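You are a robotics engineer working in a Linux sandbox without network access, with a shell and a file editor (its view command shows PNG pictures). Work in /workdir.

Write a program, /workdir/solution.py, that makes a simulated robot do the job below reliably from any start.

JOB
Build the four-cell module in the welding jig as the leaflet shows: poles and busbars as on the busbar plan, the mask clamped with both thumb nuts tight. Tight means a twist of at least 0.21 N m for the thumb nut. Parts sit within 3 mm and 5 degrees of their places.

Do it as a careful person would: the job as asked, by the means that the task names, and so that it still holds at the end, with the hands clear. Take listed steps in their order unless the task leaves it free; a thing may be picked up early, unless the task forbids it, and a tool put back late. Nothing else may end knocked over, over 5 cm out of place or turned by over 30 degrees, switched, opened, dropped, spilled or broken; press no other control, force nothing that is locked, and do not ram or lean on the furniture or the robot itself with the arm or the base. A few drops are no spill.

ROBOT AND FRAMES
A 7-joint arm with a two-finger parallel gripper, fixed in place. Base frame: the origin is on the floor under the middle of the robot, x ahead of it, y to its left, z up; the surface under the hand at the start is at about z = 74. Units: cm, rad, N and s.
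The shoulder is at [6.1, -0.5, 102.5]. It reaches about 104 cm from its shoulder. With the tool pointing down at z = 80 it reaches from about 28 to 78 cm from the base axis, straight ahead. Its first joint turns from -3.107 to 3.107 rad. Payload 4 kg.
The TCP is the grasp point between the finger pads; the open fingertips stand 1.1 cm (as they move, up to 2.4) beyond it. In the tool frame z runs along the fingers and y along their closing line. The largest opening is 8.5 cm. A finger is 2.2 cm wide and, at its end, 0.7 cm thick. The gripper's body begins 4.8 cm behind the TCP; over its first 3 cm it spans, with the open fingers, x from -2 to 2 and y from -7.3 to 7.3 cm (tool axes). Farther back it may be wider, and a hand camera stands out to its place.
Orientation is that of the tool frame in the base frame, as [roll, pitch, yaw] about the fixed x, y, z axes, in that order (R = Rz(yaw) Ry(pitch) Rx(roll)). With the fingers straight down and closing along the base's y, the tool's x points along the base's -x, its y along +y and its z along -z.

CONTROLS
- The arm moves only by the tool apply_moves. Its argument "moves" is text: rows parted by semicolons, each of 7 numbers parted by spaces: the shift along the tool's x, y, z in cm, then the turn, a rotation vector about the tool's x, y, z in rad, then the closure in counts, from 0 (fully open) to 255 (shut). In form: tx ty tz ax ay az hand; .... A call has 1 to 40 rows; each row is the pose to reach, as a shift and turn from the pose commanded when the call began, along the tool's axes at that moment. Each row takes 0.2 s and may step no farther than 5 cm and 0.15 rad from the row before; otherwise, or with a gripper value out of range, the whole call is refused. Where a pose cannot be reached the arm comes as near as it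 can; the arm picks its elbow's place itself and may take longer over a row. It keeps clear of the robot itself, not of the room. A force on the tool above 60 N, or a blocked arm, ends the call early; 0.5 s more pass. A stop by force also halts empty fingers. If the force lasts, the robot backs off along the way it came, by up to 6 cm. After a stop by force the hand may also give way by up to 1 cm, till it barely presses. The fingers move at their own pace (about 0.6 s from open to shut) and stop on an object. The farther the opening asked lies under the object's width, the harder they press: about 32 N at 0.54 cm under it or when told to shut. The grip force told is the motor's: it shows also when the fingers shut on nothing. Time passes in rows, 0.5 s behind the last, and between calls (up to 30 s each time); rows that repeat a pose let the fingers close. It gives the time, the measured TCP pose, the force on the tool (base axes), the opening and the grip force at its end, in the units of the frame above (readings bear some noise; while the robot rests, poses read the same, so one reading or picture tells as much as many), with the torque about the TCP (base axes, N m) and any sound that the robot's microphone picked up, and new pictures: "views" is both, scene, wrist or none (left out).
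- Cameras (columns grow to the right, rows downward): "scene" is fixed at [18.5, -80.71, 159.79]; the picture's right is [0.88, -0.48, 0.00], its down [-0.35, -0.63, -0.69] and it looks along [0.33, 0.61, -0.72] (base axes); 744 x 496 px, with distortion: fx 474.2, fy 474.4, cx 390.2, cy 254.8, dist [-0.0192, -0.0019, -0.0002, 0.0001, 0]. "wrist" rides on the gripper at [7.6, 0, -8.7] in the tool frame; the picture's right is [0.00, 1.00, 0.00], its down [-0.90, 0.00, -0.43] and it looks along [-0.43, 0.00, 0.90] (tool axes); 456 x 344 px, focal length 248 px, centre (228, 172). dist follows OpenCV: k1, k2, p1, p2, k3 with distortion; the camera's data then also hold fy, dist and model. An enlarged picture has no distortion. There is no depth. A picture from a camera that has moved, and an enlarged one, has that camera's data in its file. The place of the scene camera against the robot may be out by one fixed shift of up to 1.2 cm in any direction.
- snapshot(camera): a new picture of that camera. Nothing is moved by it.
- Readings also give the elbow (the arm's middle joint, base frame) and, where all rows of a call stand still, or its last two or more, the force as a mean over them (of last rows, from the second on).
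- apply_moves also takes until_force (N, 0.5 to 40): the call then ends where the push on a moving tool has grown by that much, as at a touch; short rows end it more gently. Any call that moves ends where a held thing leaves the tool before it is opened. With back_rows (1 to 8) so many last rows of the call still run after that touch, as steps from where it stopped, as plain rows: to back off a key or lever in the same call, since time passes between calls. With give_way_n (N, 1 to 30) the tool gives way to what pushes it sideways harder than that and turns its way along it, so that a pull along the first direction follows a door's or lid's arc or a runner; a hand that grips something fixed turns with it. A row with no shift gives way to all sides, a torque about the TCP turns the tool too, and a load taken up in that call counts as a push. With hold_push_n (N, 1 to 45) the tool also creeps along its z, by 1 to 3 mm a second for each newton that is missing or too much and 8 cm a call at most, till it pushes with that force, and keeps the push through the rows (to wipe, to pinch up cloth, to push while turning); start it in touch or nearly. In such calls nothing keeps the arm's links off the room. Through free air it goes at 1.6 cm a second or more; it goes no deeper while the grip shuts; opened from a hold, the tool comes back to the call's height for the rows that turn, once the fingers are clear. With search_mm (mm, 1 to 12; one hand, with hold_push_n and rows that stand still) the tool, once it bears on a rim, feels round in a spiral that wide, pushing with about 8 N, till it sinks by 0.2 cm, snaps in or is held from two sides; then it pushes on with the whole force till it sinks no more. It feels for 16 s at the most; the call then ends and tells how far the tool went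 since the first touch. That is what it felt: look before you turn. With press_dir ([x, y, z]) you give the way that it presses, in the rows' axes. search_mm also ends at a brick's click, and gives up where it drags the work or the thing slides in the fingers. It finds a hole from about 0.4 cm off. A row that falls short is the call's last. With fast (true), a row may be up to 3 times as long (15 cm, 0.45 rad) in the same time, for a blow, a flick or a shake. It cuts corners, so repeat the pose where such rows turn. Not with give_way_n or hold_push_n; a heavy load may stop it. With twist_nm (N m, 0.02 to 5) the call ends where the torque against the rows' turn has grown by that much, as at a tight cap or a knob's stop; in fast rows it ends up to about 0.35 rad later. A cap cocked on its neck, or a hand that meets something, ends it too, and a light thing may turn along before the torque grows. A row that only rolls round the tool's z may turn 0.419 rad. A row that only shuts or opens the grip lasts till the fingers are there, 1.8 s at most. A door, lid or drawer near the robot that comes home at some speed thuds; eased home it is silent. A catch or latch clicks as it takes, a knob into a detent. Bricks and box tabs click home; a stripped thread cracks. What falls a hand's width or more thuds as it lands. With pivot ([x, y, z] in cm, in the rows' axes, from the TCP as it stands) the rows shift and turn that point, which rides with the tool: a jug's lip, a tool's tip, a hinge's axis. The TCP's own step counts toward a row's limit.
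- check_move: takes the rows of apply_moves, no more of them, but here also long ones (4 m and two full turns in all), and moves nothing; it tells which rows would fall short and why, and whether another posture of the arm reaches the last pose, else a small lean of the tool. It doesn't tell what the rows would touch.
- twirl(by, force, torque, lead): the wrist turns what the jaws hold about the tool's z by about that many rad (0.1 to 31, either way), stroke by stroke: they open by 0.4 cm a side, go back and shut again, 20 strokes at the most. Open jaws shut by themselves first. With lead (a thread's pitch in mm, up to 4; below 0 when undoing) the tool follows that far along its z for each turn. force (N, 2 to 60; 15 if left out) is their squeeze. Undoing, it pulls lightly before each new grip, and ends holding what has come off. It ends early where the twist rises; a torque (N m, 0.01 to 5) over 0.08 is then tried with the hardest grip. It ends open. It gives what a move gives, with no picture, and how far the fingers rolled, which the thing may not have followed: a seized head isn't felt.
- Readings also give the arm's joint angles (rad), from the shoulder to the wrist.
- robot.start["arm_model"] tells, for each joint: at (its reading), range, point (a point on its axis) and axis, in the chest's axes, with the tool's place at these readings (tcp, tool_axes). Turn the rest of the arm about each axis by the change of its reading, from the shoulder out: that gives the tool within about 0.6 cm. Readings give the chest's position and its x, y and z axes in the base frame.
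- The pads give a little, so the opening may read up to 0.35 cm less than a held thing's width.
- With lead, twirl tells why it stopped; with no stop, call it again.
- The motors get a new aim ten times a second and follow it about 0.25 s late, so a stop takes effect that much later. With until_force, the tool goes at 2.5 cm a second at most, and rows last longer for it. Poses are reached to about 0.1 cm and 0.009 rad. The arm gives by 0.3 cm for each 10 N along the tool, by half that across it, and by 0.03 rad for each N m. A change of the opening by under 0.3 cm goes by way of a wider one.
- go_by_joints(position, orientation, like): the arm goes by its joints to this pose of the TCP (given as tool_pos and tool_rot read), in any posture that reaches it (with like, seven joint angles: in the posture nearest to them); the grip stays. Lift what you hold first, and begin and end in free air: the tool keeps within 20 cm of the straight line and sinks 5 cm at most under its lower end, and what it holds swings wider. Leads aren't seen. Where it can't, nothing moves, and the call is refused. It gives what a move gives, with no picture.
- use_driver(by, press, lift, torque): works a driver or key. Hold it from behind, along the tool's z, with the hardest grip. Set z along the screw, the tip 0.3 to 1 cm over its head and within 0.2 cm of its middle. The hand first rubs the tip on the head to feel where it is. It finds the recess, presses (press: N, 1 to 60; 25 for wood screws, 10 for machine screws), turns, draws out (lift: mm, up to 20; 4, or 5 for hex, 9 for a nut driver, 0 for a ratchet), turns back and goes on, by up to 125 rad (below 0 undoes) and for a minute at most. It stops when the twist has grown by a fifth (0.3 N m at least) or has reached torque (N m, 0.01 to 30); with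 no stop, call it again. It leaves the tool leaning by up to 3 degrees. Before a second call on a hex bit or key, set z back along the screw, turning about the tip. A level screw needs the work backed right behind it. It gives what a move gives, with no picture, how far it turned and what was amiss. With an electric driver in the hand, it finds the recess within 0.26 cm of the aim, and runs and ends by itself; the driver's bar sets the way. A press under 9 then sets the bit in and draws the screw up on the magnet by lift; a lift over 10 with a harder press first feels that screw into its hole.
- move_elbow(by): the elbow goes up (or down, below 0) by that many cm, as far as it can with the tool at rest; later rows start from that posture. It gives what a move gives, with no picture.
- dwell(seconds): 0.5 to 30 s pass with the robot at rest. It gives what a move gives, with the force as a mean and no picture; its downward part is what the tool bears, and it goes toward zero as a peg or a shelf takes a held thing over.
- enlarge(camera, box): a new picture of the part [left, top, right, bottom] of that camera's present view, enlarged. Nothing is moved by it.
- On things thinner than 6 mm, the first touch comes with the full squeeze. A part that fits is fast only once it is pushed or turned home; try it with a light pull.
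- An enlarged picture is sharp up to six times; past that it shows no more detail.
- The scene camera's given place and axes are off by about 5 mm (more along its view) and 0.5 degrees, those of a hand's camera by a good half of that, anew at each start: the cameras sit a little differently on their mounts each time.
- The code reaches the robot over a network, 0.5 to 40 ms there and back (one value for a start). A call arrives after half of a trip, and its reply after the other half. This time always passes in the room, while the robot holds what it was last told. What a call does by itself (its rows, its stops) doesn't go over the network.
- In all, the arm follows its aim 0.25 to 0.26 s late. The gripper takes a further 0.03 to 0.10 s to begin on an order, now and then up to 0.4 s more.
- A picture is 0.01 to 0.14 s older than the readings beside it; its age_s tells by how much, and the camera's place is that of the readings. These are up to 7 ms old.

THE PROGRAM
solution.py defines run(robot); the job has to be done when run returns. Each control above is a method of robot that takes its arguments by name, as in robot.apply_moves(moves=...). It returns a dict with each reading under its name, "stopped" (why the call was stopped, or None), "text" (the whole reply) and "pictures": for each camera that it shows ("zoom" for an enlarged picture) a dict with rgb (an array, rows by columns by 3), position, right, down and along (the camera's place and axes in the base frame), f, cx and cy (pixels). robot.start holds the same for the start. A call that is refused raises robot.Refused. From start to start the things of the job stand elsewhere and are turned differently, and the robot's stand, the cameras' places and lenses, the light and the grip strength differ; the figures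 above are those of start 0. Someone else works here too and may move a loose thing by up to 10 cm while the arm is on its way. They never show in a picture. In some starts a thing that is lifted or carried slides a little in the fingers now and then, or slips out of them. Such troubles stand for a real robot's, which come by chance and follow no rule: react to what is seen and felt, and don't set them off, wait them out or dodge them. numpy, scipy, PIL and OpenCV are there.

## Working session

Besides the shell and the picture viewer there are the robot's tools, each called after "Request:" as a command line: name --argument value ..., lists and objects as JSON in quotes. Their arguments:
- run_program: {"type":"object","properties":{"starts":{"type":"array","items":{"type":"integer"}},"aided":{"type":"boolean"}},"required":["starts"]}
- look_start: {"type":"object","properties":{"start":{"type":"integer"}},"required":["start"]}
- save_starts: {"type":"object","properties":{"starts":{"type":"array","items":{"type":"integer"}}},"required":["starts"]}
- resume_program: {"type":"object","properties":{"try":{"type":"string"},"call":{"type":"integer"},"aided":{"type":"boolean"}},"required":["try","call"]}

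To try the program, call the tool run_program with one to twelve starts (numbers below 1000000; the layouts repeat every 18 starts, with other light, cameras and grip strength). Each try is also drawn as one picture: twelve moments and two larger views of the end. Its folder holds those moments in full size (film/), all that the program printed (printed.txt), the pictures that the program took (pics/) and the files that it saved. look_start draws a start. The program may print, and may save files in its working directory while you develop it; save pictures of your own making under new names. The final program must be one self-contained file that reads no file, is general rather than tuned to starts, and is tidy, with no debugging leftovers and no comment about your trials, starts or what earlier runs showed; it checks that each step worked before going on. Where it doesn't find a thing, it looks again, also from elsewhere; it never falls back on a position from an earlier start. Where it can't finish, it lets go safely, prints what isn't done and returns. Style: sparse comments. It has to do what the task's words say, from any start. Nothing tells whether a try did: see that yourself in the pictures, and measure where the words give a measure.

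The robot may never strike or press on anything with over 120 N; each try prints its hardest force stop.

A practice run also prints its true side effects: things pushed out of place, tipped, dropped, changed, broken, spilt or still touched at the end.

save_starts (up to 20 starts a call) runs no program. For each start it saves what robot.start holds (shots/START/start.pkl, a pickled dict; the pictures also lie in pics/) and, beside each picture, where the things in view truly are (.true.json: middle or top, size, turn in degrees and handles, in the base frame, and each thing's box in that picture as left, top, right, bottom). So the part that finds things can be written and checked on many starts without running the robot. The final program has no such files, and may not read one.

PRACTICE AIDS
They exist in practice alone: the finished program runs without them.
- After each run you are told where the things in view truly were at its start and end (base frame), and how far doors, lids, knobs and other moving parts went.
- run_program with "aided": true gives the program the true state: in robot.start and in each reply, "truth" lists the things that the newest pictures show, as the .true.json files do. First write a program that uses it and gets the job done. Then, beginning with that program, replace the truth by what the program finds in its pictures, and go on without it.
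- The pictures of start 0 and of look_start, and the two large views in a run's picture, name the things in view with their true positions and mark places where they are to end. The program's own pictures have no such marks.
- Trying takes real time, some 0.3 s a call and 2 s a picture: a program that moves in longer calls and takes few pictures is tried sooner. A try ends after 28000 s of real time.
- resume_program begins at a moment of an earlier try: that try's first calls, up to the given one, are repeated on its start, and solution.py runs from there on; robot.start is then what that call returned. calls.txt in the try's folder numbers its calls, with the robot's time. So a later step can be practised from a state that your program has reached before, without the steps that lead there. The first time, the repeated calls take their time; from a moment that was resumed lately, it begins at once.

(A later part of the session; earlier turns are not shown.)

```bash
cd /workdir; cat > dev/a_base.py <<'E'
"""Builds the four-cell module in the welding jig. Units: cm, rad, N."""
import itertools

import cv2
import numpy as np
from scipy.spatial.transform import Rotation

PI = np.pi
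EX, EY, EZ = np.eye(3)


class Trouble(Exception):
    """A step did not work out."""


# ---------------------------------------------------------------- geometry

def unit(v):
    v = np.asarray(v, float)
    return v / np.maximum(np.linalg.norm(v, axis=-1, keepdims=True), 1e-12)


def wrap(angle):
    return (angle + PI) % (2 * PI) - PI


def rot(vector):
    return cv2.Rodrigues(np.asarray(vector, float))[0]


def rotvec(matrix):
    return Rotation.from_matrix(matrix).as_rotvec()


def pose(position=(0, 0, 0), rotation=None):
    T = np.eye(4)
    T[:3, 3] = position
    if rotation is not None:
        T[:3, :3] = rotation
    return T


def inv(T):
    return pose(-T[:3, :3].T @ T[:3, 3], T[:3, :3].T)


def apply(T, points):
    return np.asarray(points, float) @ T[:3, :3].T + T[:3, 3]


def shifted(T, shift):
    return pose(T[:3, 3] + shift, T[:3, :3])


def turned(T, vector, about):
    R = rot(vector)
    return pose(about + R @ (T[:3, 3] - about), R @ T[:3, :3])


def gap(A, B):
    """Distance and angle between two poses."""
    cosine = (np.trace(A[:3, :3].T @ B[:3, :3]) - 1) / 2
    return np.linalg.norm(A[:3, 3] - B[:3, 3]), np.arccos(np.clip(cosine, -1, 1))


def blend(A, B, share):
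    R = rot(share * rotvec(B[:3, :3] @ A[:3, :3].T)) @ A[:3, :3]
    return pose(A[:3, 3] + share * (B[:3, 3] - A[:3, 3]), R)


def axes(z, y):
    z = unit(z)
    y = unit(y - np.dot(y, z) * z)
    return np.column_stack([np.cross(y, z), y, z])


def heading(angle):
    return np.array([np.cos(angle), np.sin(angle), 0.0])


def aligning(a, b):
    """The smallest turn that takes direction a to direction b."""
    axis = np.cross(a, b)
    return unit(axis) * np.arctan2(np.linalg.norm(axis), np.dot(a, b))

E
cat > dev/b_arm.py <<'E'

# ---------------------------------------------------------------- the arm

MAX_OPENING = 8.5
CAMERA_MOUNT = pose([7.64, 0, -8.64], axes([-0.4305, 0, 0.9026], np.array([-0.9026, 0, -0.4305])))


def closure(opening):
    return int(round(np.interp(opening, [0, 0.81, 1.87, 3.53, 5.23, 6.85, 8.51], [255, 230, 200, 150, 100, 50, 0])))


def tip_reach(opening):
    """How far the fingertips stand beyond the TCP."""
    return np.sqrt(5.715 ** 2 - (opening / 2 - 0.5) ** 2) - 3.25


class Arm:
    """Moves to poses given in the base frame and keeps track of the commanded pose."""

    def __init__(self, robot):
        self.robot = robot
        self.reply = robot.start
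        self.aim = self.measured()
        self.grip = closure(self.width)
        model = robot.start["arm_model"]
        points = np.array(model["point"])
        self.shoulder = np.array(robot.start["chest position"]) + points[1] * [1, 0, 1]
        self.upper = np.linalg.norm(points[3] - points[1])
        self.fore = np.linalg.norm(points[5] - points[3])
        self.hand = np.linalg.norm(np.array(model["tcp"]) - points[5])

    @property
    def width(self):
        return self.reply["width"]

    @property
    def force(self):
        return np.array(self.reply["ft_force"])

    def measured(self):
        return pose(self.reply["tool_pos"], Rotation.from_euler("xyz", self.reply["tool_rot"]).as_matrix())

    def forearm(self, position, z):
        """Shoulder-to-wrist distance and the forearm's direction, with the elbow up."""
        span = position - self.hand * z - self.shoulder
        length = np.linalg.norm(span)
        along = span / length
        up = unit(EZ - along[2] * along)
        cosine = np.clip((self.fore ** 2 + length ** 2 - self.upper ** 2) / (2 * self.fore * length), -1, 1)
        return length, along * cosine - up * np.sqrt(1 - cosine ** 2)

    def spin(self, T):
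        """About the last joint's angle at this pose."""
        z = T[:3, 2]
        hinge = unit(np.cross(z, self.forearm(T[:3, 3], z)[1]))
        return -np.arctan2(np.cross(hinge, T[:3, 1]) @ z, hinge @ T[:3, 1])

    def with_spin(self, position, z, spin):
        hinge = unit(np.cross(z, self.forearm(position, z)[1]))
        return pose(position, axes(z, rot(-spin * z) @ hinge))

    def reaches(self, T, margin=0.0):
        position, z = T[:3, 3], T[:3, 2]
        length, forearm = self.forearm(position, z)
        bend = np.arccos(np.clip(forearm @ z, -1, 1))
        wrist = position - self.hand * z
        camera = apply(T, CAMERA_MOUNT[:3, 3])
        return bool(28 + margin < length < self.upper + self.fore - 0.7 - margin and 0.4 < bend < 1.95
                    and np.linalg.norm((wrist - self.shoulder)[:2]) > 15
                    and min(np.linalg.norm((p - self.shoulder)[:2]) for p in (position, camera)) > 17)

    def present_spin(self):
        joint = self.reply["joint angles"][6]
        return joint + wrap(self.spin(self.aim) - joint)

    def send(self, poses, grips=None, **options):
        """One call of rows. Returns whether it ran to its end."""
        back = inv(self.aim)
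        rows = []
        for T, grip in zip(poses, grips or [self.grip] * len(poses)):
            step = back @ T
            rows.append("%.4f %.4f %.4f %.5f %.5f %.5f %d" % (*step[:3, 3], *rotvec(step[:3, :3]), grip))
            self.grip = grip
        self.reply = self.robot.apply_moves(moves="; ".join(rows), **options)
        now = self.measured()
        distance, angle = gap(now, poses[-1])
        fine = not self.reply["stopped"] and "out of reach" not in self.reply["text"]
        guided = "hold_push_n" in options or "give_way_n" in options
        if not fine or guided or distance > 1.0 or angle > 0.06:
            self.aim = now
            return fine and guided
        self.aim = poses[-1] if np.linalg.norm(self.force) > 5 else blend(poses[-1], now, 0.15)
        return True

    def follow(self, path, speed=3.5, **options):
        """Runs along a dense list of poses, easing in and out; speed is in cm a row."""
        poses = [self.aim] + list(path)
        lengths = [max(d / speed, a / min(0.135, speed * 0.06), 1e-6)
                   for d, a in (gap(A, B) for A, B in zip(poses, poses[1:]))]
        marks = np.r_[0, np.cumsum(lengths)]
        count = int(np.ceil(marks[-1] + (2 if speed > 1 and marks[-1] > 0.3 else 0)))
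        pace = np.minimum(np.minimum(np.arange(1, count + 1), np.arange(count, 0, -1)) / 3, 1)
        if speed <= 1:
            pace[:] = 1
        rows = []
        for mark in np.cumsum(pace) / pace.sum() * marks[-1]:
            i = min(np.searchsorted(marks, mark, side="right"), len(lengths)) - 1
            rows.append(blend(poses[i], poses[i + 1], (mark - marks[i]) / lengths[i]))
        return all(self.send(rows[i:i + 40], **options) for i in range(0, len(rows), 40))

    def line(self, T, speed=2.5, **options):
        return self.follow([T], speed, **options)

    def arc(self, A, B, spin_a, spin_b):
        """Poses from A to B round the shoulder, with the last joint turning evenly."""
        a, b = A[:3, 3] - self.shoulder, B[:3, 3] - self.shoulder
        ends = np.array([[np.hypot(v[0], v[1]), np.arctan2(v[1], v[0]), v[2]] for v in (a, b)])
        za, zb = (rot(-end[1] * EZ) @ T[:3, 2] for end, T in zip(ends, (A, B)))
        count = int(max(np.linalg.norm(a - b) / 3, abs(spin_a - spin_b) / 0.15, np.linalg.norm(za - zb) / 0.1)) + 1
        path = []
        for share in np.arange(1, count + 1) / count:
            radius, angle, height = ends[0] + share * (ends[1] - ends[0])
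            z = rot(angle * EZ) @ unit(za + share * (zb - za))
            path.append(self.with_spin(self.shoulder + radius * heading(angle) + height * EZ, z,
                                       spin_a + share * (spin_b - spin_a)))
        return path

    def set_opening(self, opening):
        self.send([self.aim] * 3, [closure(opening)] * 3)

    def run(self, control, **arguments):
        """A control that moves the arm by itself."""
        self.reply = getattr(self.robot, control)(**arguments)
        self.aim = self.measured()
        return self.reply

    def rest(self, seconds=0.5):
        self.reply = self.robot.dwell(seconds=seconds)
        return self.force

E
cat > dev/x_data.py <<'E'
import pickle
def view_pose(arm,t,dist,az,el):
    along=-(heading(az)*np.cos(el)+EZ*np.sin(el))   # camera stands on side az
    right=np.cross(along,-heading(az)*np.sin(el)+EZ*np.cos(el))*-1
    C=pose(np.array(t)-along*dist,axes(along,np.cross(along,right)))
    return C@inv(CAMERA_MOUNT)
def goto(arm,T,zsafe=100):
    A=arm.aim
    path=[]
    if A[2,3]<zsafe:
        A=shifted(A,EZ*(zsafe-A[2,3])); path.append(A)
    B=shifted(T,EZ*max(0,zsafe-T[2,3]))
    path+=arm.arc(A,B,arm.present_spin(),arm.spin(B))+[T]
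    ok=arm.follow(path)
    if not ok: print('not ok',arm.reply['text'])
def run(robot):
    arm=Arm(robot); out=[]
    print(arm.shoulder,arm.upper,arm.fore,arm.hand,arm.spin(arm.aim),arm.reply['joint angles'])
    def shot(tag,t,size):
        C=arm.measured()@CAMERA_MOUNT; d=apply(inv(C),t); u=d[:2]/d[2]*248.1+[228,172]; h=max(38,size/d[2]*124)
        box=[int(u[0]-h),int(u[1]-h*.754),int(u[0]+h),int(u[1]+h*.754)]
        box=[max(0,box[0]),max(0,box[1]),min(456,box[2]),min(344,box[3])]
        r=robot.enlarge(camera='wrist',box=box)
        out.append(dict(tag=tag,pic=r['pictures']['zoom'],tool=arm.measured(),width=arm.width))
    def views(tag,t,dist,azels,shots):
        for az,el in azels:
            T=view_pose(arm,t,dist,az,el)
            if not arm.reaches(T): print('skip',tag,az,el); continue
            goto(arm,T,98); arm.rest()
            print(tag,az,el,round(arm.spin(T),2),arm.reply['joint angles'][6])
            for tt,size in shots: shot(tag,np.array(tt,float),size)
    J=np.array([59.5,-6.5,77])
    views('jig',J,32,[(2.6,1.0),(2.6,1.5),(1.6,1.1),(1.57,1.5),(0.7,1.3),(0,1.25),(0,1.55),(-.7,1.3),(-1.57,1.5),(-1.6,1.1),(-2.6,1.0)],
          [(J,34),(J+[0,6,0],14),(J+[0,-6,0],14)])
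    views('cell',[47,-6.4,84],22,[(2.2,1.5),(2.2,1.0),(.6,1.0),(-1,1.1),(-2.5,.9)],[([47,-6.4,82],16),([47,-6.4,85.5],8)])
    views('bus',[51,-29,76],22,[(2.6,1.5),(2.7,.9),(1.57,1.0),(0,1.2),(0,1.57),(-1.57,.9)],[([48.5,-29,76],7),([53.5,-29,76],7)])
    views('tray',[56,-36.5,76],30,[(2.6,1.5),(2.7,.9),(0,1.5),(-1.57,1.0),(1.57,1.1)],[([56,-36.5,76],40),([59.5,-36.5,76],20)])
    views('mask',[72.6,-14.2,76],28,[(2.8,1.3),(2.8,.8),(-2,1.1),(2,1.2)],[([72.6,-14.2,75],28),([73.5,-22,75],12)])
    views('nut',[43.5,-18,75],22,[(2.6,1.5),(0,1.2),(-1.57,.9)],[([43.5,-18,75],12)])
    views('rack',[58,26,77],36,[(2.8,1.5),(2.8,1.0),(1.57,1.2),(-1.57,1.1),(0,1.5)],[([58,26,77],42),([64.5,19,80],18)])
    views('plate',[76.7,25.6,84],26,[(2.8,1.2),(-2.2,1.0),(2.2,.9)],[([76.7,25.6,82],18),([76.7,25.6,85.5],9)])
    goto(arm,pose([40,-50,100],axes(-EZ,EX)))
    for w in (8.5,6.2,5.4,4,2.7,1.8,0.3):
        arm.set_opening(w); r=robot.snapshot(camera='wrist')
        out.append(dict(tag='fingers',pic=r['pictures']['wrist'],tool=arm.measured(),width=arm.width))
        r=robot.enlarge(camera='scene',box=[280,200,560,440])
    pickle.dump(out,open('data.pkl','wb'))
E
cat dev/a_base.py dev/b_arm.py dev/x_data.py > solution.py
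python3 - <<'E'
import sys; sys.path.insert(0,'/workdir')
from solution import *
class R: start=pickle.load(open('/workdir/shots/0/start.pkl','rb'))
a=Arm(R); print(a.spin(a.aim), a.reply['joint angles'], CAMERA_MOUNT.round(3))
T=pose([55,-7,105],rot(EZ*2)@np.diag([-1,1,-1.])); print(a.spin(T), gap(T,a.with_spin(T[:3,3],T[:3,2],a.spin(T))))
print(view_pose(a,[50,0,74],30,PI,1.126).round(2))
E
```

```text
-2.8111304143593614 [0.094, 0.279, 0.581, 1.477, -0.154, 1.431, -2.651] [[ 0.    -0.903 -0.43   7.64 ]
 [ 1.     0.     0.     0.   ]
 [ 0.    -0.43   0.903 -8.64 ]
 [ 0.     0.     0.     1.   ]]
-0.9991809309919568 (np.float64(0.0), np.float64(0.0))
[[-1.    0.   -0.   44.73]
 [ 0.    1.    0.    0.  ]
 [ 0.    0.   -1.   92.44]
 [ 0.    0.    0.    1.  ]]
```

Request:
run_program --starts '[0]'

```text
start 0: the program ran to its end; ended at 229 s after 181 calls; force stops 0; side effects: none; picture: runs/009_start0/film.png
truly, at the start (base frame, cm): flat cell middle [41.8, 20.8, 80.0], turned 146.0 degrees; flat cell middle [69.7, 3.5, 80.0], turned -121.0 degrees; flat cell middle [56.7, 43.2, 80.0], turned -114.0 degrees; flat cell middle [47.0, -6.4, 80.0], turned 125.0 degrees; end plate middle [76.7, 25.6, 80.0], turned -41.0 degrees; end plate middle [78.7, 14.0, 80.0], turned 51.0 degrees; separator middle [64.5, 22.7, 79.7], turned -90.0 degrees; separator middle [64.5, 18.9, 79.7], turned -90.0 degrees; separator middle [64.5, 15.1, 79.7], turned -90.0 degrees; insulating cover middle [59.5, -36.5, 76.0], turned -90.0 degrees; link busbar middle [53.5, -29.0, 76.4], turned -90.0 degrees; link busbar middle [53.6, -36.3, 76.4], turned -99.0 degrees; link busbar middle [53.5, -44.0, 76.4], turned -90.0 degrees; red end busbar middle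 [48.5, -29.0, 76.4], turned -90.0 degrees; black end busbar middle [48.5, -36.5, 76.4], turned -90.0 degrees; welding mask middle [72.6, -14.2, 74.9], turned -84.0 degrees
truly, at the end (base frame, cm): flat cell middle [41.8, 20.8, 80.0], turned 146.0 degrees; flat cell middle [56.7, 43.2, 80.0], turned -114.0 degrees; flat cell middle [47.0, -6.4, 80.0], turned 125.0 degrees; end plate middle [76.7, 25.6, 80.0], turned -41.0 degrees; end plate middle [78.7, 14.0, 80.0], turned 51.0 degrees; insulating cover middle [59.5, -36.5, 76.0], turned -90.0 degrees; link busbar middle [53.6, -36.3, 76.4], turned -99.0 degrees; link busbar middle [53.5, -44.0, 76.4], turned -90.0 degrees; red end busbar middle [48.5, -29.0, 76.4], turned -90.0 degrees; black end busbar middle [48.5, -36.5, 76.4], turned -90.0 degrees; welding mask middle [72.6, -14.2, 74.9], turned -84.0 degrees; thumb nut middle [43.2, -16.1, 74.8], turned 110.0 degrees; thumb nut middle [43.4, -56.0, 74.8], turned 49.0 degrees
[6.0400e+00 2.0000e-02 1.0248e+02] 42.081669406048995 31.444365154984446 30.9500032310176 -2.8111304143593614 [0.094, 0.279, 0.581, 1.477, -0.154, 1.431, -2.651]
jig 2.6 1.0 2.56 2.34
jig 2.6 1.5 2.78 2.625
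jig 1.6 1.1 1.57 1.459
jig 1.57 1.5 1.99 1.829
jig 0.7 1.3 0.91 0.867
jig 0 1.25 0.13 0.182
jig 0 1.55 0.26 0.291
jig -0.7 1.3 -0.65 -0.513
jig -1.57 1.5 -1.8 -1.51
jig -1.6 1.1 -1.34 -1.126
jig -2.6 1.0 -2.25 -1.936
cell 2.2 1.5 2.6 2.409
cell 2.2 1.0 2.14 2.005
cell 0.6 1.0 0.62 0.581
cell -1 1.1 -0.78 -0.675
cell -2.5 0.9 -1.94 -1.775
bus 2.6 1.5 -3.12 -2.866
bus 2.7 0.9 -2.92 -2.328
bus 1.57 1.0 1.93 1.798
bus 0 1.2 0.62 0.649
bus 0 1.57 1.42 1.23
bus -1.57 0.9 -0.78 -0.616
skip tray 2.6 1.5
tray 2.7 0.9 -2.84 -2.339
tray 0 1.5 0.97 0.937
tray -1.57 1.0 -0.82 -0.97
tray 1.57 1.1 2.1 1.522
skip mask 2.8 1.3
mask 2.8 0.8 2.89 2.054
mask -2 1.1 -1.71 -1.936
mask 2 1.2 2.2 1.913
nut 2.6 1.5 3.08 2.384
nut 0 1.2 0.5 0.035
nut -1.57 0.9 -0.78 -1.004
skip rack 2.8 1.5
rack 2.8 1.0 2.08 1.506
rack 1.57 1.2 1.05 0.691
rack -1.57 1.1 -1.88 -2.04
rack 0 1.5 -0.7 -0.983
skip plate 2.8 1.2
plate -2.2 1.0 -2.48 -2.519
skip plate 2.2 0.9
```

```bash
cd /workdir; cp runs/009_start0/data.pkl dev/data0.pkl; cat > dev/c_vision.py <<'E'

# ---------------------------------------------------------------- pictures and shapes

class View:
    """One wrist picture. `fix` is the camera's true pose against the one it reports."""

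    fix = np.eye(4)

    def __init__(self, picture, opening):
        self.rgb = picture["rgb"]
        self.f = picture["f"]
        self.centre = np.array([picture["cx"], picture["cy"]]) - 0.5
        self.size = np.array(self.rgb.shape[1::-1])
        self.reported = pose(picture["position"], axes(picture["along"], np.array(picture["down"])))
        self.tool = self.reported @ inv(CAMERA_MOUNT)
        self.opening = opening
        self.cache = {}

    @property
    def pose(self):
        return self.reported @ View.fix

    @property
    def eye(self):
        return self.pose[:3, 3]

    def project(self, points):
        local = apply(inv(self.pose), points)
        depth = np.maximum(local[..., 2], 1e-3)
        return local[..., :2] / depth[..., None] * self.f + self.centre, depth

    def rays(self, pixels):
        flat = (np.asarray(pixels, float) - self.centre) / self.f
        return unit(np.concatenate([flat, np.ones_like(flat[..., :1])], -1)) @ self.pose[:3, :3].T

    def on_level(self, pixels, height):
        rays = self.rays(pixels)
        return self.eye + rays * ((height - self.eye[2]) / np.minimum(rays[..., 2], -1e-3))[..., None]

    def inside(self, pixels, border=2):
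        return np.all((pixels >= border) & (pixels <= self.size - 1 - border), axis=-1)

    def smooth(self):
        if "smooth" not in self.cache:
            self.cache["smooth"] = cv2.GaussianBlur(16 * np.sqrt(self.rgb.astype(np.float32) + 4), (0, 0), 0.7)
        return self.cache["smooth"]


def sample(image, pixels):
    """Bilinear values of an image at an array of pixel positions."""
    flat = pixels.reshape(-1, 2).astype(np.float32)
    padded = np.zeros((-(-max(len(flat), 1) // 256) * 256, 2), np.float32)
    padded[:len(flat)] = flat
    values = cv2.remap(image, padded.reshape(-1, 256, 2), None, cv2.INTER_LINEAR, borderMode=cv2.BORDER_REPLICATE)
    return values.reshape((-1,) + image.shape[2:])[:len(flat)].reshape(pixels.shape[:-1] + image.shape[2:])

E
cat > dev/tools.py <<'E'
import sys,pickle,importlib.util,glob
import numpy as np,cv2
np.set_printoptions(suppress=True,precision=3,linewidth=170)
src=''.join(open(f).read() for f in sorted(glob.glob('/workdir/dev/[a-w]_*.py')))
open('/tmp/lib_all.py','w').write(src)
sys.path.insert(0,'/tmp')
from lib_all import *
import lib_all
def load(f,tag=None):
    return [View(d['pic'],d['width']) for d in pickle.load(open(f,'rb')) if tag is None or d['tag']==tag]
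def ortho(v,c,w,h,res=0.03,u=-EY,up=EX,grid=1.0):
    # picture: right=u, up=up, centred at c
    a=(np.arange(int(w/res))+.5)*res-w/2; b=h/2-(np.arange(int(h/res))+.5)*res
    P=np.array(c,float)+a[None,:,None]*u+b[:,None,None]*up
    px,_=v.project(P); im=sample(v.rgb,px).copy(); im[~v.inside(px,0)]=0
    if grid:
        for k in np.arange(-int(w/2/grid),int(w/2/grid)+1):
            x=int((k*grid+w/2)/res); cv2.line(im,(x,0),(x,8 if k%5 else 16),(255,255,0),1)
        for k in np.arange(-int(h/2/grid),int(h/2/grid)+1):
            y=int((h/2-k*grid)/res); cv2.line(im,(0,y),(8 if k%5 else 16,y),(255,255,0),1)
    return im
def show(ims,cols=3,f='/tmp/a.png',sc=1):
    ims=[cv2.resize(i,None,fx=sc,fy=sc,interpolation=cv2.INTER_AREA if sc<1 else cv2.INTER_CUBIC) if sc!=1 else i for i in ims]
    w=max(i.shape[1] for i in ims);h=max(i.shape[0] for i in ims)
    M=np.zeros((h*(-(-len(ims)//cols)),w*cols,3),np.uint8)
    for k,i in enumerate(ims): M[k//cols*h:k//cols*h+i.shape[0],k%cols*w:k%cols*w+i.shape[1]]=i
    cv2.imwrite(f,M[...,::-1])
E
cat > /tmp/t.py <<'E'
import sys; sys.path.insert(0,'/workdir/dev')
from tools import *
V=load('dev/data0.pkl','jig')
show([ortho(V[18],[59.5,-6.5,74.8],30,15,.04),ortho(V[18],[59.5,-6.5,79.3],30,15,.04),ortho(V[3],[59.5,-6.5,74.8],30,15,.04),ortho(V[3],[59.5,-6.5,79.3],30,15,.04)],2)
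E
python3 /tmp/t.py
```

```text
(no output)
```

View /tmp/a.png

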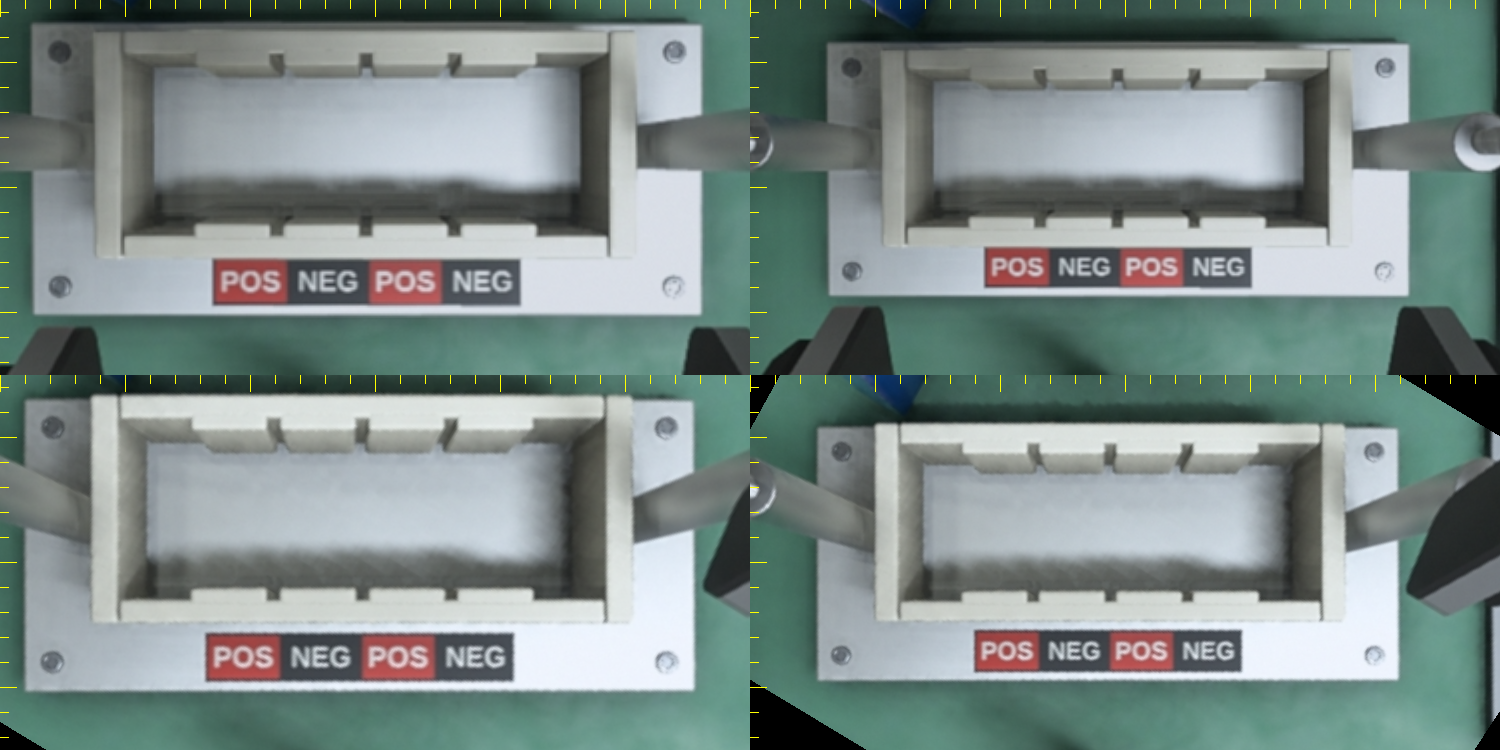

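```bash
cd /workdir; cat >> dev/c_vision.py <<'E'

class Shape:
    """A thing's edges, its solid blocks and its coloured faces, in its own frame."""

    def __init__(self, name, step=0.4):
        self.name, self.step = name, step
        self.rows, self.blocks, self.spots = [], [], []

    def add(self, points, tangents, a, b, radius, weight, side=0):
        count = len(points)
        columns = [np.broadcast_to(v, (count, 3)) for v in (points, tangents, a, b)]
        self.rows.append(np.hstack(columns + [np.tile([radius, weight, side], (count, 1))]))

    def spread(self, p, q, margin):
        p, q = np.asarray(p, float), np.asarray(q, float)
        length = np.linalg.norm(q - p)
        count = max(1, int(length / self.step + 0.37))
        marks = margin + (np.arange(count) + 0.5) / count * (length - 2 * margin)
        return p + marks[:, None] * unit(q - p), unit(q - p)

    def line(self, p, q, a, b=None, radius=0.0, weight=1.0):
        """An edge between faces with normals a and b, or a painted line on face a."""
        self.add(*self.spread(p, q, radius), a, a if b is None else b, radius, weight)

    def ring(self, centre, radius, normal=EZ, wall=0, count=12, weight=1.0):
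        """A circle on a face: the rim of a boss (wall 1), of a hole (-1) or a painted one."""
        out = np.array([heading(2 * PI * (i + 0.5) / count) for i in range(count)])
        self.add(centre + radius * out, np.cross(EZ, out), normal, wall * out if wall else normal, 0, weight)

    def sides(self, p, q, radius, weight=1.0):
        """The two outlines of a round bar."""
        for side in (1, -1):
            self.add(*self.spread(p, q, 0), EZ, EZ, radius, weight, side)

    def block(self, low, high, round_=False):
        low, high = np.minimum(low, high), np.maximum(low, high)
        self.blocks.append(np.r_[(low + high) / 2, (high - low) / 2, round_])

    def box(self, low, high, radius=0.0, weight=1.0, bottom=True):
        self.block(low, high)
        corners = np.sort([low, high], axis=0)
        for k, i, j in itertools.product(range(3), (0, 1), (0, 1)):
            m, n = (k + 1) % 3, (k + 2) % 3
            p = corners[0].copy()
            p[m], p[n] = corners[i, m], corners[j, n]
            q = p.copy()
            q[k] = corners[1, k]
            a, b = np.eye(3)[m] * (2 * i - 1), np.eye(3)[n] * (2 * j - 1)
            if bottom or min(a[2], b[2]) > -1:
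                self.line(p, q, a, b, radius, weight)

    def rod(self, x, y, low, high, radius, weight=1.0, cap=1.0):
        self.block([x - radius, y - radius, low], [x + radius, y + radius, high], True)
        if weight:
            self.sides([x, y, low], [x, y, high], radius, weight)
        if cap:
            self.ring(np.array([x, y, high]), radius, EZ, 1, weight=cap)

    def paint(self, colour, low, high, normal, step=0.6):
        ranges = [a + (np.arange(n) + 0.5) / n * (b - a)
                  for a, b in zip(low, high) for n in [max(1, round(abs(b - a) / step))]]
        points = np.array(list(itertools.product(*ranges)))
        self.spots.append(np.hstack([points, np.tile(np.r_[normal, colour], (len(points), 1))]))

    def done(self):
        self.rows = np.vstack(self.rows) if self.rows else np.zeros((0, 15))
        self.spots = np.vstack(self.spots) if self.spots else np.zeros((0, 7))
        self.blocks = np.array(self.blocks)
        self.low = (self.blocks[:, :3] - self.blocks[:, 3:6]).min(0)
        self.high = (self.blocks[:, :3] + self.blocks[:, 3:6]).max(0)
        self.middle = (self.low + self.high) / 2
        self.radius = np.linalg.norm(self.high - self.low) / 2
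        return self


class Body:
    """A shape at a pose: in the base frame, or in the tool frame while it is held."""

    def __init__(self, shape, T, held=False):
        self.shape, self.T, self.held = shape, T, held
        self.score = 0.0

    def seen_from(self, view):
        return view.tool @ self.T if self.held else self.T

    @property
    def middle(self):
        return apply(self.T, self.shape.middle)


def blocked(points, eye, shape, T, grow):
    """Which points the shape hides from the eye."""
    back = inv(T)
    start, end = apply(back, points), apply(back, eye)
    hidden = np.zeros(len(points), bool)
    way = end - start
    share = np.clip(np.sum((shape.middle - start) * way, 1) / np.sum(way * way, 1), 0, 1)
    near = np.linalg.norm(start + share[:, None] * way - shape.middle, axis=1) < shape.radius + abs(grow) * 2
    if not near.any():
        return hidden
    way = way[near]
    skip = (0.04 + 2.5 * max(grow, 0)) / np.linalg.norm(way, axis=1)[:, None]
    way = np.where(np.abs(way) < 1e-9, 1e-9, way)[:, None]
    start = start[near, None] - shape.blocks[:, :3]
    half = np.maximum(shape.blocks[:, 3:6] + grow, 1e-3)
    a, b = (-half - start) / way, (half - start) / way
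    enter, leave = np.minimum(a, b).max(2), np.maximum(a, b).min(2)
    rods = shape.blocks[:, 6] > 0
    if rods.any():
        s, w = start[:, rods, :2], way[..., :2]
        ww = np.sum(w * w, 2)
        mid = -np.sum(s * w, 2) / ww
        spare = mid ** 2 - (np.sum(s * s, 2) - half[rods, 0] ** 2) / ww
        chord = np.where(spare > 0, np.sqrt(np.abs(spare)), -1)
        enter[:, rods] = np.maximum(enter[:, rods], mid - chord)
        leave[:, rods] = np.minimum(leave[:, rods], mid + chord)
    hidden[near] = np.any(np.minimum(leave, 1) > np.maximum(enter, skip), axis=1)
    return hidden


def in_sight(points, view, others, own=None):
    """Which points lie in the picture and are hidden neither by the hand nor by the other bodies."""
    pixels, depth = view.project(points)
    clear = view.inside(pixels) & (depth > 2)
    screens = [(hand_shape(view.opening), view.tool, 0.05)]
    screens += [(body.shape, body.seen_from(view), -0.02 if body is own else 0.04) for body in others]
    for shape, T, grow in screens:
        if clear.any():
            clear[clear] = ~blocked(points[clear], view.eye, shape, T, grow)
    return clear


def outline(shape, T, eye):
    """The shape's edge points as seen from the eye, in its own frame: points, tangents and weights."""
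    rows = shape.rows
    points, tangents, a, b = rows[:, 0:3], rows[:, 3:6], rows[:, 6:9], rows[:, 9:12]
    radius, weight, side = rows[:, 12:13], rows[:, 13], rows[:, 14:15]
    sight = unit(apply(inv(T), eye) - points)
    front_a, front_b = np.sum(a * sight, 1), np.sum(b * sight, 1)
    across = np.cross(tangents, sight)
    slant = np.linalg.norm(across, axis=1)
    across = unit(across)
    painted = np.sum(a * b, 1) > 0.99
    crease = (front_a > 0) & (front_b > 0) & ~painted
    out = np.where(crease[:, None], unit(a + b), across * np.sign(np.sum(across * (a + b), 1))[:, None])
    moved = np.where(side != 0, points + radius * side * across, points + radius * (out - a - b))
    shows = (side[:, 0] != 0) | (np.maximum(front_a, front_b) > 0.15)
    return moved, tangents, weight * shows * (slant > 0.2) * np.where(crease, 0.3, 1.0)


class Edges:
    """The steps in a picture that lie near a body's predicted edges."""

    def __init__(self, body, view, scene, reach):
        self.body, self.view = body, view
        T = body.seen_from(view)
        points, tangents, weight = outline(body.shape, T, view.eye)
        keep = weight > 0
        keep[keep] = in_sight(apply(T, points[keep]), view, [b for b in scene if b is not body] + [body], body)
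        self.index = np.flatnonzero(keep)
        self.points, self.weight = points[keep], weight[keep]
        self.count = len(self.points)
        if not self.count:
            return
        pixels, depth = view.project(apply(T, self.points))
        along = unit(view.project(apply(T, self.points + 0.01 * tangents[keep]))[0] - pixels)
        self.pixels, self.normal, self.scale = pixels, along[:, ::-1] * [1, -1], depth / view.f
        span = int(np.clip(reach / self.scale.min(), 2, 45)) + 2
        offsets = np.arange(-span, span + 1.0)
        grid = pixels[:, None] + offsets[:, None] * self.normal[:, None]
        profile = sum(sample(view.smooth(), grid + s * along[:, None]) for s in (-1.5, 0, 1.5)) / 3
        slope = np.linalg.norm(profile[:, 2:] - profile[:, :-2], axis=2) / 2
        left, mid, right = slope[:, :-2], slope[:, 1:-1], slope[:, 2:]
        place = offsets[2:-2] + 0.5 * (left - right) / np.minimum(left - 2 * mid + right, -1e-6)
        peak = (mid > left) & (mid >= right) & (mid > 2.0) & view.inside(grid[:, 2:-2], 1)
        peak &= np.abs(place) <= np.maximum(reach / self.scale, 2)[:, None]
        strength = np.where(peak, mid, 0)
        best = np.argsort(-strength, axis=1)[:, :4]
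        self.strength, self.place = (np.take_along_axis(v, best, 1) for v in (strength, place))
        self.trust = np.sqrt(self.strength / (self.strength[:, :1] + 1e-6)) * np.minimum(self.strength / 6, 1)

    def misses(self, tolerance):
        """World points, their distances (cm) from the likeliest steps, and how far these count."""
        world = apply(self.body.seen_from(self.view), self.points)
        moved = np.sum((self.view.project(world)[0] - self.pixels) * self.normal, 1)
        miss = (moved[:, None] - self.place) * self.scale[:, None]
        width = np.maximum(tolerance, 0.6 * self.scale)[:, None]
        liking = self.trust / (1 + (miss / width) ** 2)
        pick = np.argmax(liking, 1)[:, None]
        miss, liking = (np.take_along_axis(v, pick, 1)[:, 0] for v in (miss, liking))
        return world, miss, liking

    def pull(self, world):
        """Change of the miss for a shift of each world point."""
        camera = self.view.pose
        local = apply(inv(camera), world)
        tilt = -np.sum(self.normal * local[:, :2], 1) / local[:, 2]
        return np.column_stack([self.normal, tilt]) @ camera[:3, :3].T


FREE = np.array([2.0, 2.0, 2.0, 0.5, 0.5, 0.5])
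LEVEL = np.array([2.0, 2.0, 0.05, 0.001, 0.001, 0.5])
MOUNT = np.array([0.3, 0.3, 0.3, 0.006, 0.006, 0.006])


def offset(T, origin, about):
    return np.r_[apply(T, about) - apply(origin, about), rotvec(T[:3, :3] @ origin[:3, :3].T)]


def fit(bodies, views, scene=(), reaches=(0.5, 0.25, 0.12), slack=FREE, anchors=None, calibrate=False):
    """Moves the bodies (and, to calibrate, the camera) till their edges lie on those in the pictures.

    `slack` is how far each of a pose's six numbers may be expected to lie from the anchor pose.
    Each body's score becomes the share of its edges that were found.
    """
    anchors = anchors or [body.T.copy() for body in bodies]
    size = 6 * len(bodies) + 6
    stiffness = np.r_[np.tile(slack, len(bodies)), MOUNT if calibrate else np.full(6, 1e-7)] ** -2.0
    found = []
    for reach in reaches:
        found = [(i, Edges(body, view, scene, reach)) for i, body in enumerate(bodies) for view in views]
        found = [(i, edges) for i, edges in found if edges.count]
        for tolerance in reach * np.array([0.7, 0.45, 0.3, 0.25]):
            drift = [offset(body.T, anchor, body.shape.middle) for body, anchor in zip(bodies, anchors)]
            drift.append(offset(View.fix, np.eye(4), np.zeros(3)) * calibrate)
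            H, g = np.diag(stiffness), stiffness * np.concatenate(drift)
            for i, edges in found:
                world, miss, liking = edges.misses(tolerance)
                pull, body, view = edges.pull(world), bodies[i], edges.view
                frame = view.tool[:3, :3] if body.held else np.eye(3)
                lever = world - apply(body.seen_from(view), body.shape.middle)
                J = np.zeros((edges.count, size))
                J[:, 6 * i:6 * i + 6] = np.hstack([pull @ frame, np.cross(lever, pull) @ frame])
                frame = view.reported[:3, :3]
                J[:, -6:] = -np.hstack([pull @ frame, np.cross(world - view.eye, pull) @ frame])
                weight = edges.weight * liking ** 2 / (0.06 ** 2 + edges.scale ** 2)
                H += J.T @ (J * weight[:, None])
                g += J.T @ (weight * miss)
            step = -np.linalg.solve(H, g).reshape(-1, 6)
            for body, change in zip(bodies, step):
                body.T = shifted(turned(body.T, change[3:], body.middle), change[:3])
            if calibrate:
                View.fix = pose(View.fix[:3, 3] + step[-1, :3], rot(step[-1, 3:]) @ View.fix[:3, :3])
    for i, body in enumerate(bodies):
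        mine = [edges for j, edges in found if j == i]
        body.evidence = sum(edges.weight.sum() for edges in mine)
        body.score = sum(edges.weight @ edges.misses(0.06)[2] for edges in mine) / (body.evidence + 3)
    return found

E
cat > dev/d_shapes.py <<'E'

def hand_shape(opening, known={}):
    key = round(opening, 1)
    if key not in known:
        shape = Shape("hand")
        tip, y = tip_reach(key), key / 2
        for s in (1, -1):
            shape.block([-1.1, s * y, tip - 3.8], [1.1, s * (y + 0.8), tip])
            shape.block([-1.6, s * (y + 0.2), tip - 7], [1.6, s * (y + 3.0), tip - 3.3])
        shape.block([-2, -7.3, -7.8], [2, 7.3, -4.8])
        known[key] = shape.done()
    return known[key]

E
cat >> dev/tools.py <<'E'
def draw(v,bodies,scene=(),sc=2,crop=None):
    im=cv2.resize(v.rgb,None,fx=sc,fy=sc,interpolation=cv2.INTER_CUBIC)
    for b in bodies:
        e=Edges(b,v,list(scene)+[x for x in bodies if x not in scene],0.12)
        if not e.count: continue
        _,m,l=e.misses(0.06)
        for p,n,k in zip(e.pixels,e.normal,l):
            t=np.array([n[1],-n[0]])*1.5; c=(p+.5)*sc-.5
            cv2.line(im,tuple(((c-t)*16).astype(int)),tuple(((c+t)*16).astype(int)),(0,255,0) if k>.4 else (255,0,255),1,cv2.LINE_AA,4)
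    return im
def fit_dims(make,P,free,body,views,scene=(),reaches=(0.4,0.25,0.15,0.1,0.1),slack=LEVEL,others=(),calibrate=False):
    P=dict(P); anchor=body.T.copy()
    for reach in reaches:
        body.shape=make(**P)
        if calibrate: fit([body]+list(others),views,scene,(reach,),slack,calibrate=True)
        E=[e for e in (Edges(body,v,scene,reach) for v in views) if e.count]
        D=[]
        for e in E:
            T=body.seen_from(e.view); base=outline(body.shape,T,e.view.eye)[0]
            D.append(np.stack([(outline(make(**{**P,k:P[k]+1e-5}),T,e.view.eye)[0]-base)[e.index]/1e-5 for k in free],2) if len(E)<4 else None) if len(E)<4 else None
        if len(E)>=4:
            sh=[make(**{**P,k:P[k]+1e-5}) for k in free]; D=[]
            for e in E:
                T=body.seen_from(e.view); base=outline(body.shape,T,e.view.eye)[0]
                D.append(np.stack([(outline(s,T,e.view.eye)[0]-base)[e.index]/1e-5 for s in sh],2))
        for tol in reach*np.array([.7,.45,.3,.25,.25]):
            st=np.r_[slack**-2.,np.full(len(free),4.)]; H=np.diag(st); g=st*np.r_[offset(body.T,anchor,body.shape.middle),np.zeros(len(free))]
            ms=[]
            for e,d in zip(E,D):
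                w,m,l=e.misses(tol); pull=e.pull(w); T=body.seen_from(e.view)
                fr=e.view.tool[:3,:3] if body.held else np.eye(3)
                J=np.hstack([pull@fr,np.cross(w-apply(T,body.shape.middle),pull)@fr,np.einsum('ni,nik->nk',pull@T[:3,:3],d)])
                W=e.weight*l**2/(.06**2+e.scale**2); H+=J.T@(J*W[:,None]); g+=J.T@(W*m); ms+=list(m[l>.3])
            s=-np.linalg.solve(H,g)
            body.T=shifted(turned(body.T,s[3:6],body.middle),s[:3])
            for k,x in zip(free,s[6:]): P[k]+=x
            for e,d in zip(E,D): e.points=e.points+d@s[6:]
    body.shape=make(**P); sd=np.sqrt(np.diag(np.linalg.inv(H)))[6:]
    print(', '.join(f'{k}={P[k]:.3f}({x:.3f})' for k,x in zip(free,sd)),'| rms %.3f n %d/%d'%(np.sqrt(np.mean(np.square(ms))),len(ms),sum(e.count for e in E)),body.T[:3,3],np.degrees(rotvec(body.T[:3,:3])))
    return P
E
cat > /tmp/t.py <<'E'
import sys; sys.path.insert(0,'/workdir/dev')
from tools import *
V=load('dev/data0.pkl','jig')
# frame: x back, y left, z up, origin on the base plate's top under the tray's middle
def make(bx0,bx1,by,bt,lx0,lx1,ly,ox,oy,ix,iy,h,rx,ry,slot,pitch,py,pr,ph,sr,sh,rad,rh):
    s=Shape('jig')
    s.box([bx0,-by,-bt],[bx1,by,0],0.05,bottom=False)
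    for x in (lx0,lx1): s.line([x,-ly,0],[x,ly,0],EZ)
    for k in (-1,-.5,0,.5,1): s.line([lx0,k*ly,0],[lx1,k*ly,0],EZ)
    for g in (1,-1):
        s.box([-ox,g*iy,0],[ox,g*oy,h],rad,bottom=False)
        s.block([g*ix,-iy,0],[g*ox,iy,h])
        s.line([g*ox,-iy,h],[g*ox,iy,h],EZ,g*EX,rad)
        for q in (1,-1):
            s.line([g*ix,q*ry,h],[g*ix,q*iy,h],EZ,-g*EX,rad)
            s.box([g*rx,q*slot/2,0],[g*ix,q*(pitch-slot/2),rh],rad,bottom=False)
            s.box([g*rx,q*(pitch+slot/2),0],[g*ix,q*ry,rh],rad,bottom=False)
        s.rod(0,g*py,0,ph,pr); s.rod(0,g*py,ph,sh,sr,cap=0)
    return s.done()
P=dict(bx0=-6.6,bx1=5,by=13.4,bt=.8,lx0=-6.2,lx1=-4.4,ly=6.15,ox=3.95,oy=9.4,ix=3.2,iy=8.55,h=4.,rx=2.8,ry=5.9,slot=.42,pitch=3.05,py=11,pr=.85,ph=13,sr=.38,sh=15.5,rad=.08,rh=4.)
b=Body(make(**P),pose([60,-6.5,74.8]))
W=V[::3]
fit([b],W,reaches=(1,.6,.4,.3,.2),slack=np.array([2,2,.3,.001,.001,.1]),calibrate=True); print(b.T[:3,3],b.score,View.fix)
P=fit_dims(make,P,[k for k in P if k not in('bt','sh','rad')],b,W,calibrate=True,slack=np.array([2,2,.3,.001,.001,.1]))
P=fit_dims(make,P,[k for k in P if k not in('bt','sh',)],b,V,calibrate=True,slack=np.array([2,2,.3,.001,.001,.1]),reaches=(.15,.1,.1,.1,.08))
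print(View.fix); pickle.dump(View.fix,open('dev/fix0.pkl','wb'))
show([draw(V[i],[b],sc=2) for i in (0,6,19,27)],2)
E
time python3 /tmp/t.py
```

```text
[60.353 -6.234 75.116] 0.2083231555714825 [[ 1.    -0.004 -0.001  0.137]
 [ 0.004  1.     0.013 -0.343]
 [ 0.001 -0.013  1.    -0.194]
 [ 0.     0.     0.     1.   ]]
bx0=-6.190(0.010), bx1=5.151(0.015), by=13.358(0.014), lx0=-6.180(0.011), lx1=-4.432(0.013), ly=6.164(0.026), ox=3.695(0.009), oy=9.456(0.013), ix=3.305(0.010), iy=8.490(0.018), h=4.295(0.032), rx=3.000(0.017), ry=5.972(0.030), slot=-0.024(0.043), pitch=3.046(0.023), py=11.001(0.010), pr=0.870(0.009), ph=13.210(0.093), sr=0.376(0.022), rh=4.175(0.041) | rms 0.029 n 2270/7725 [60.345 -6.228 75.472] [-0.036 -0.007  0.239]
bx0=-6.205(0.008), bx1=5.212(0.010), by=13.359(0.011), lx0=-6.195(0.009), lx1=-4.463(0.009), ly=6.163(0.016), ox=3.676(0.006), oy=9.449(0.009), ix=3.271(0.007), iy=8.580(0.014), h=4.194(0.028), rx=3.105(0.012), ry=5.945(0.020), slot=0.036(0.023), pitch=3.037(0.010), py=10.986(0.009), pr=0.875(0.007), ph=13.242(0.093), sr=0.364(0.016), rad=-0.077(0.031), rh=4.266(0.026) | rms 0.026 n 4081/14716 [60.368 -6.225 75.466] [-0.04  -0.016  0.132]
[[ 1.     0.002  0.001  0.007]
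 [-0.002  1.     0.009 -0.052]
 [-0.001 -0.009  1.    -0.576]
 [ 0.     0.     0.     1.   ]]
real	0m16.468s
user	0m15.888s
sys	0m0.504s
```

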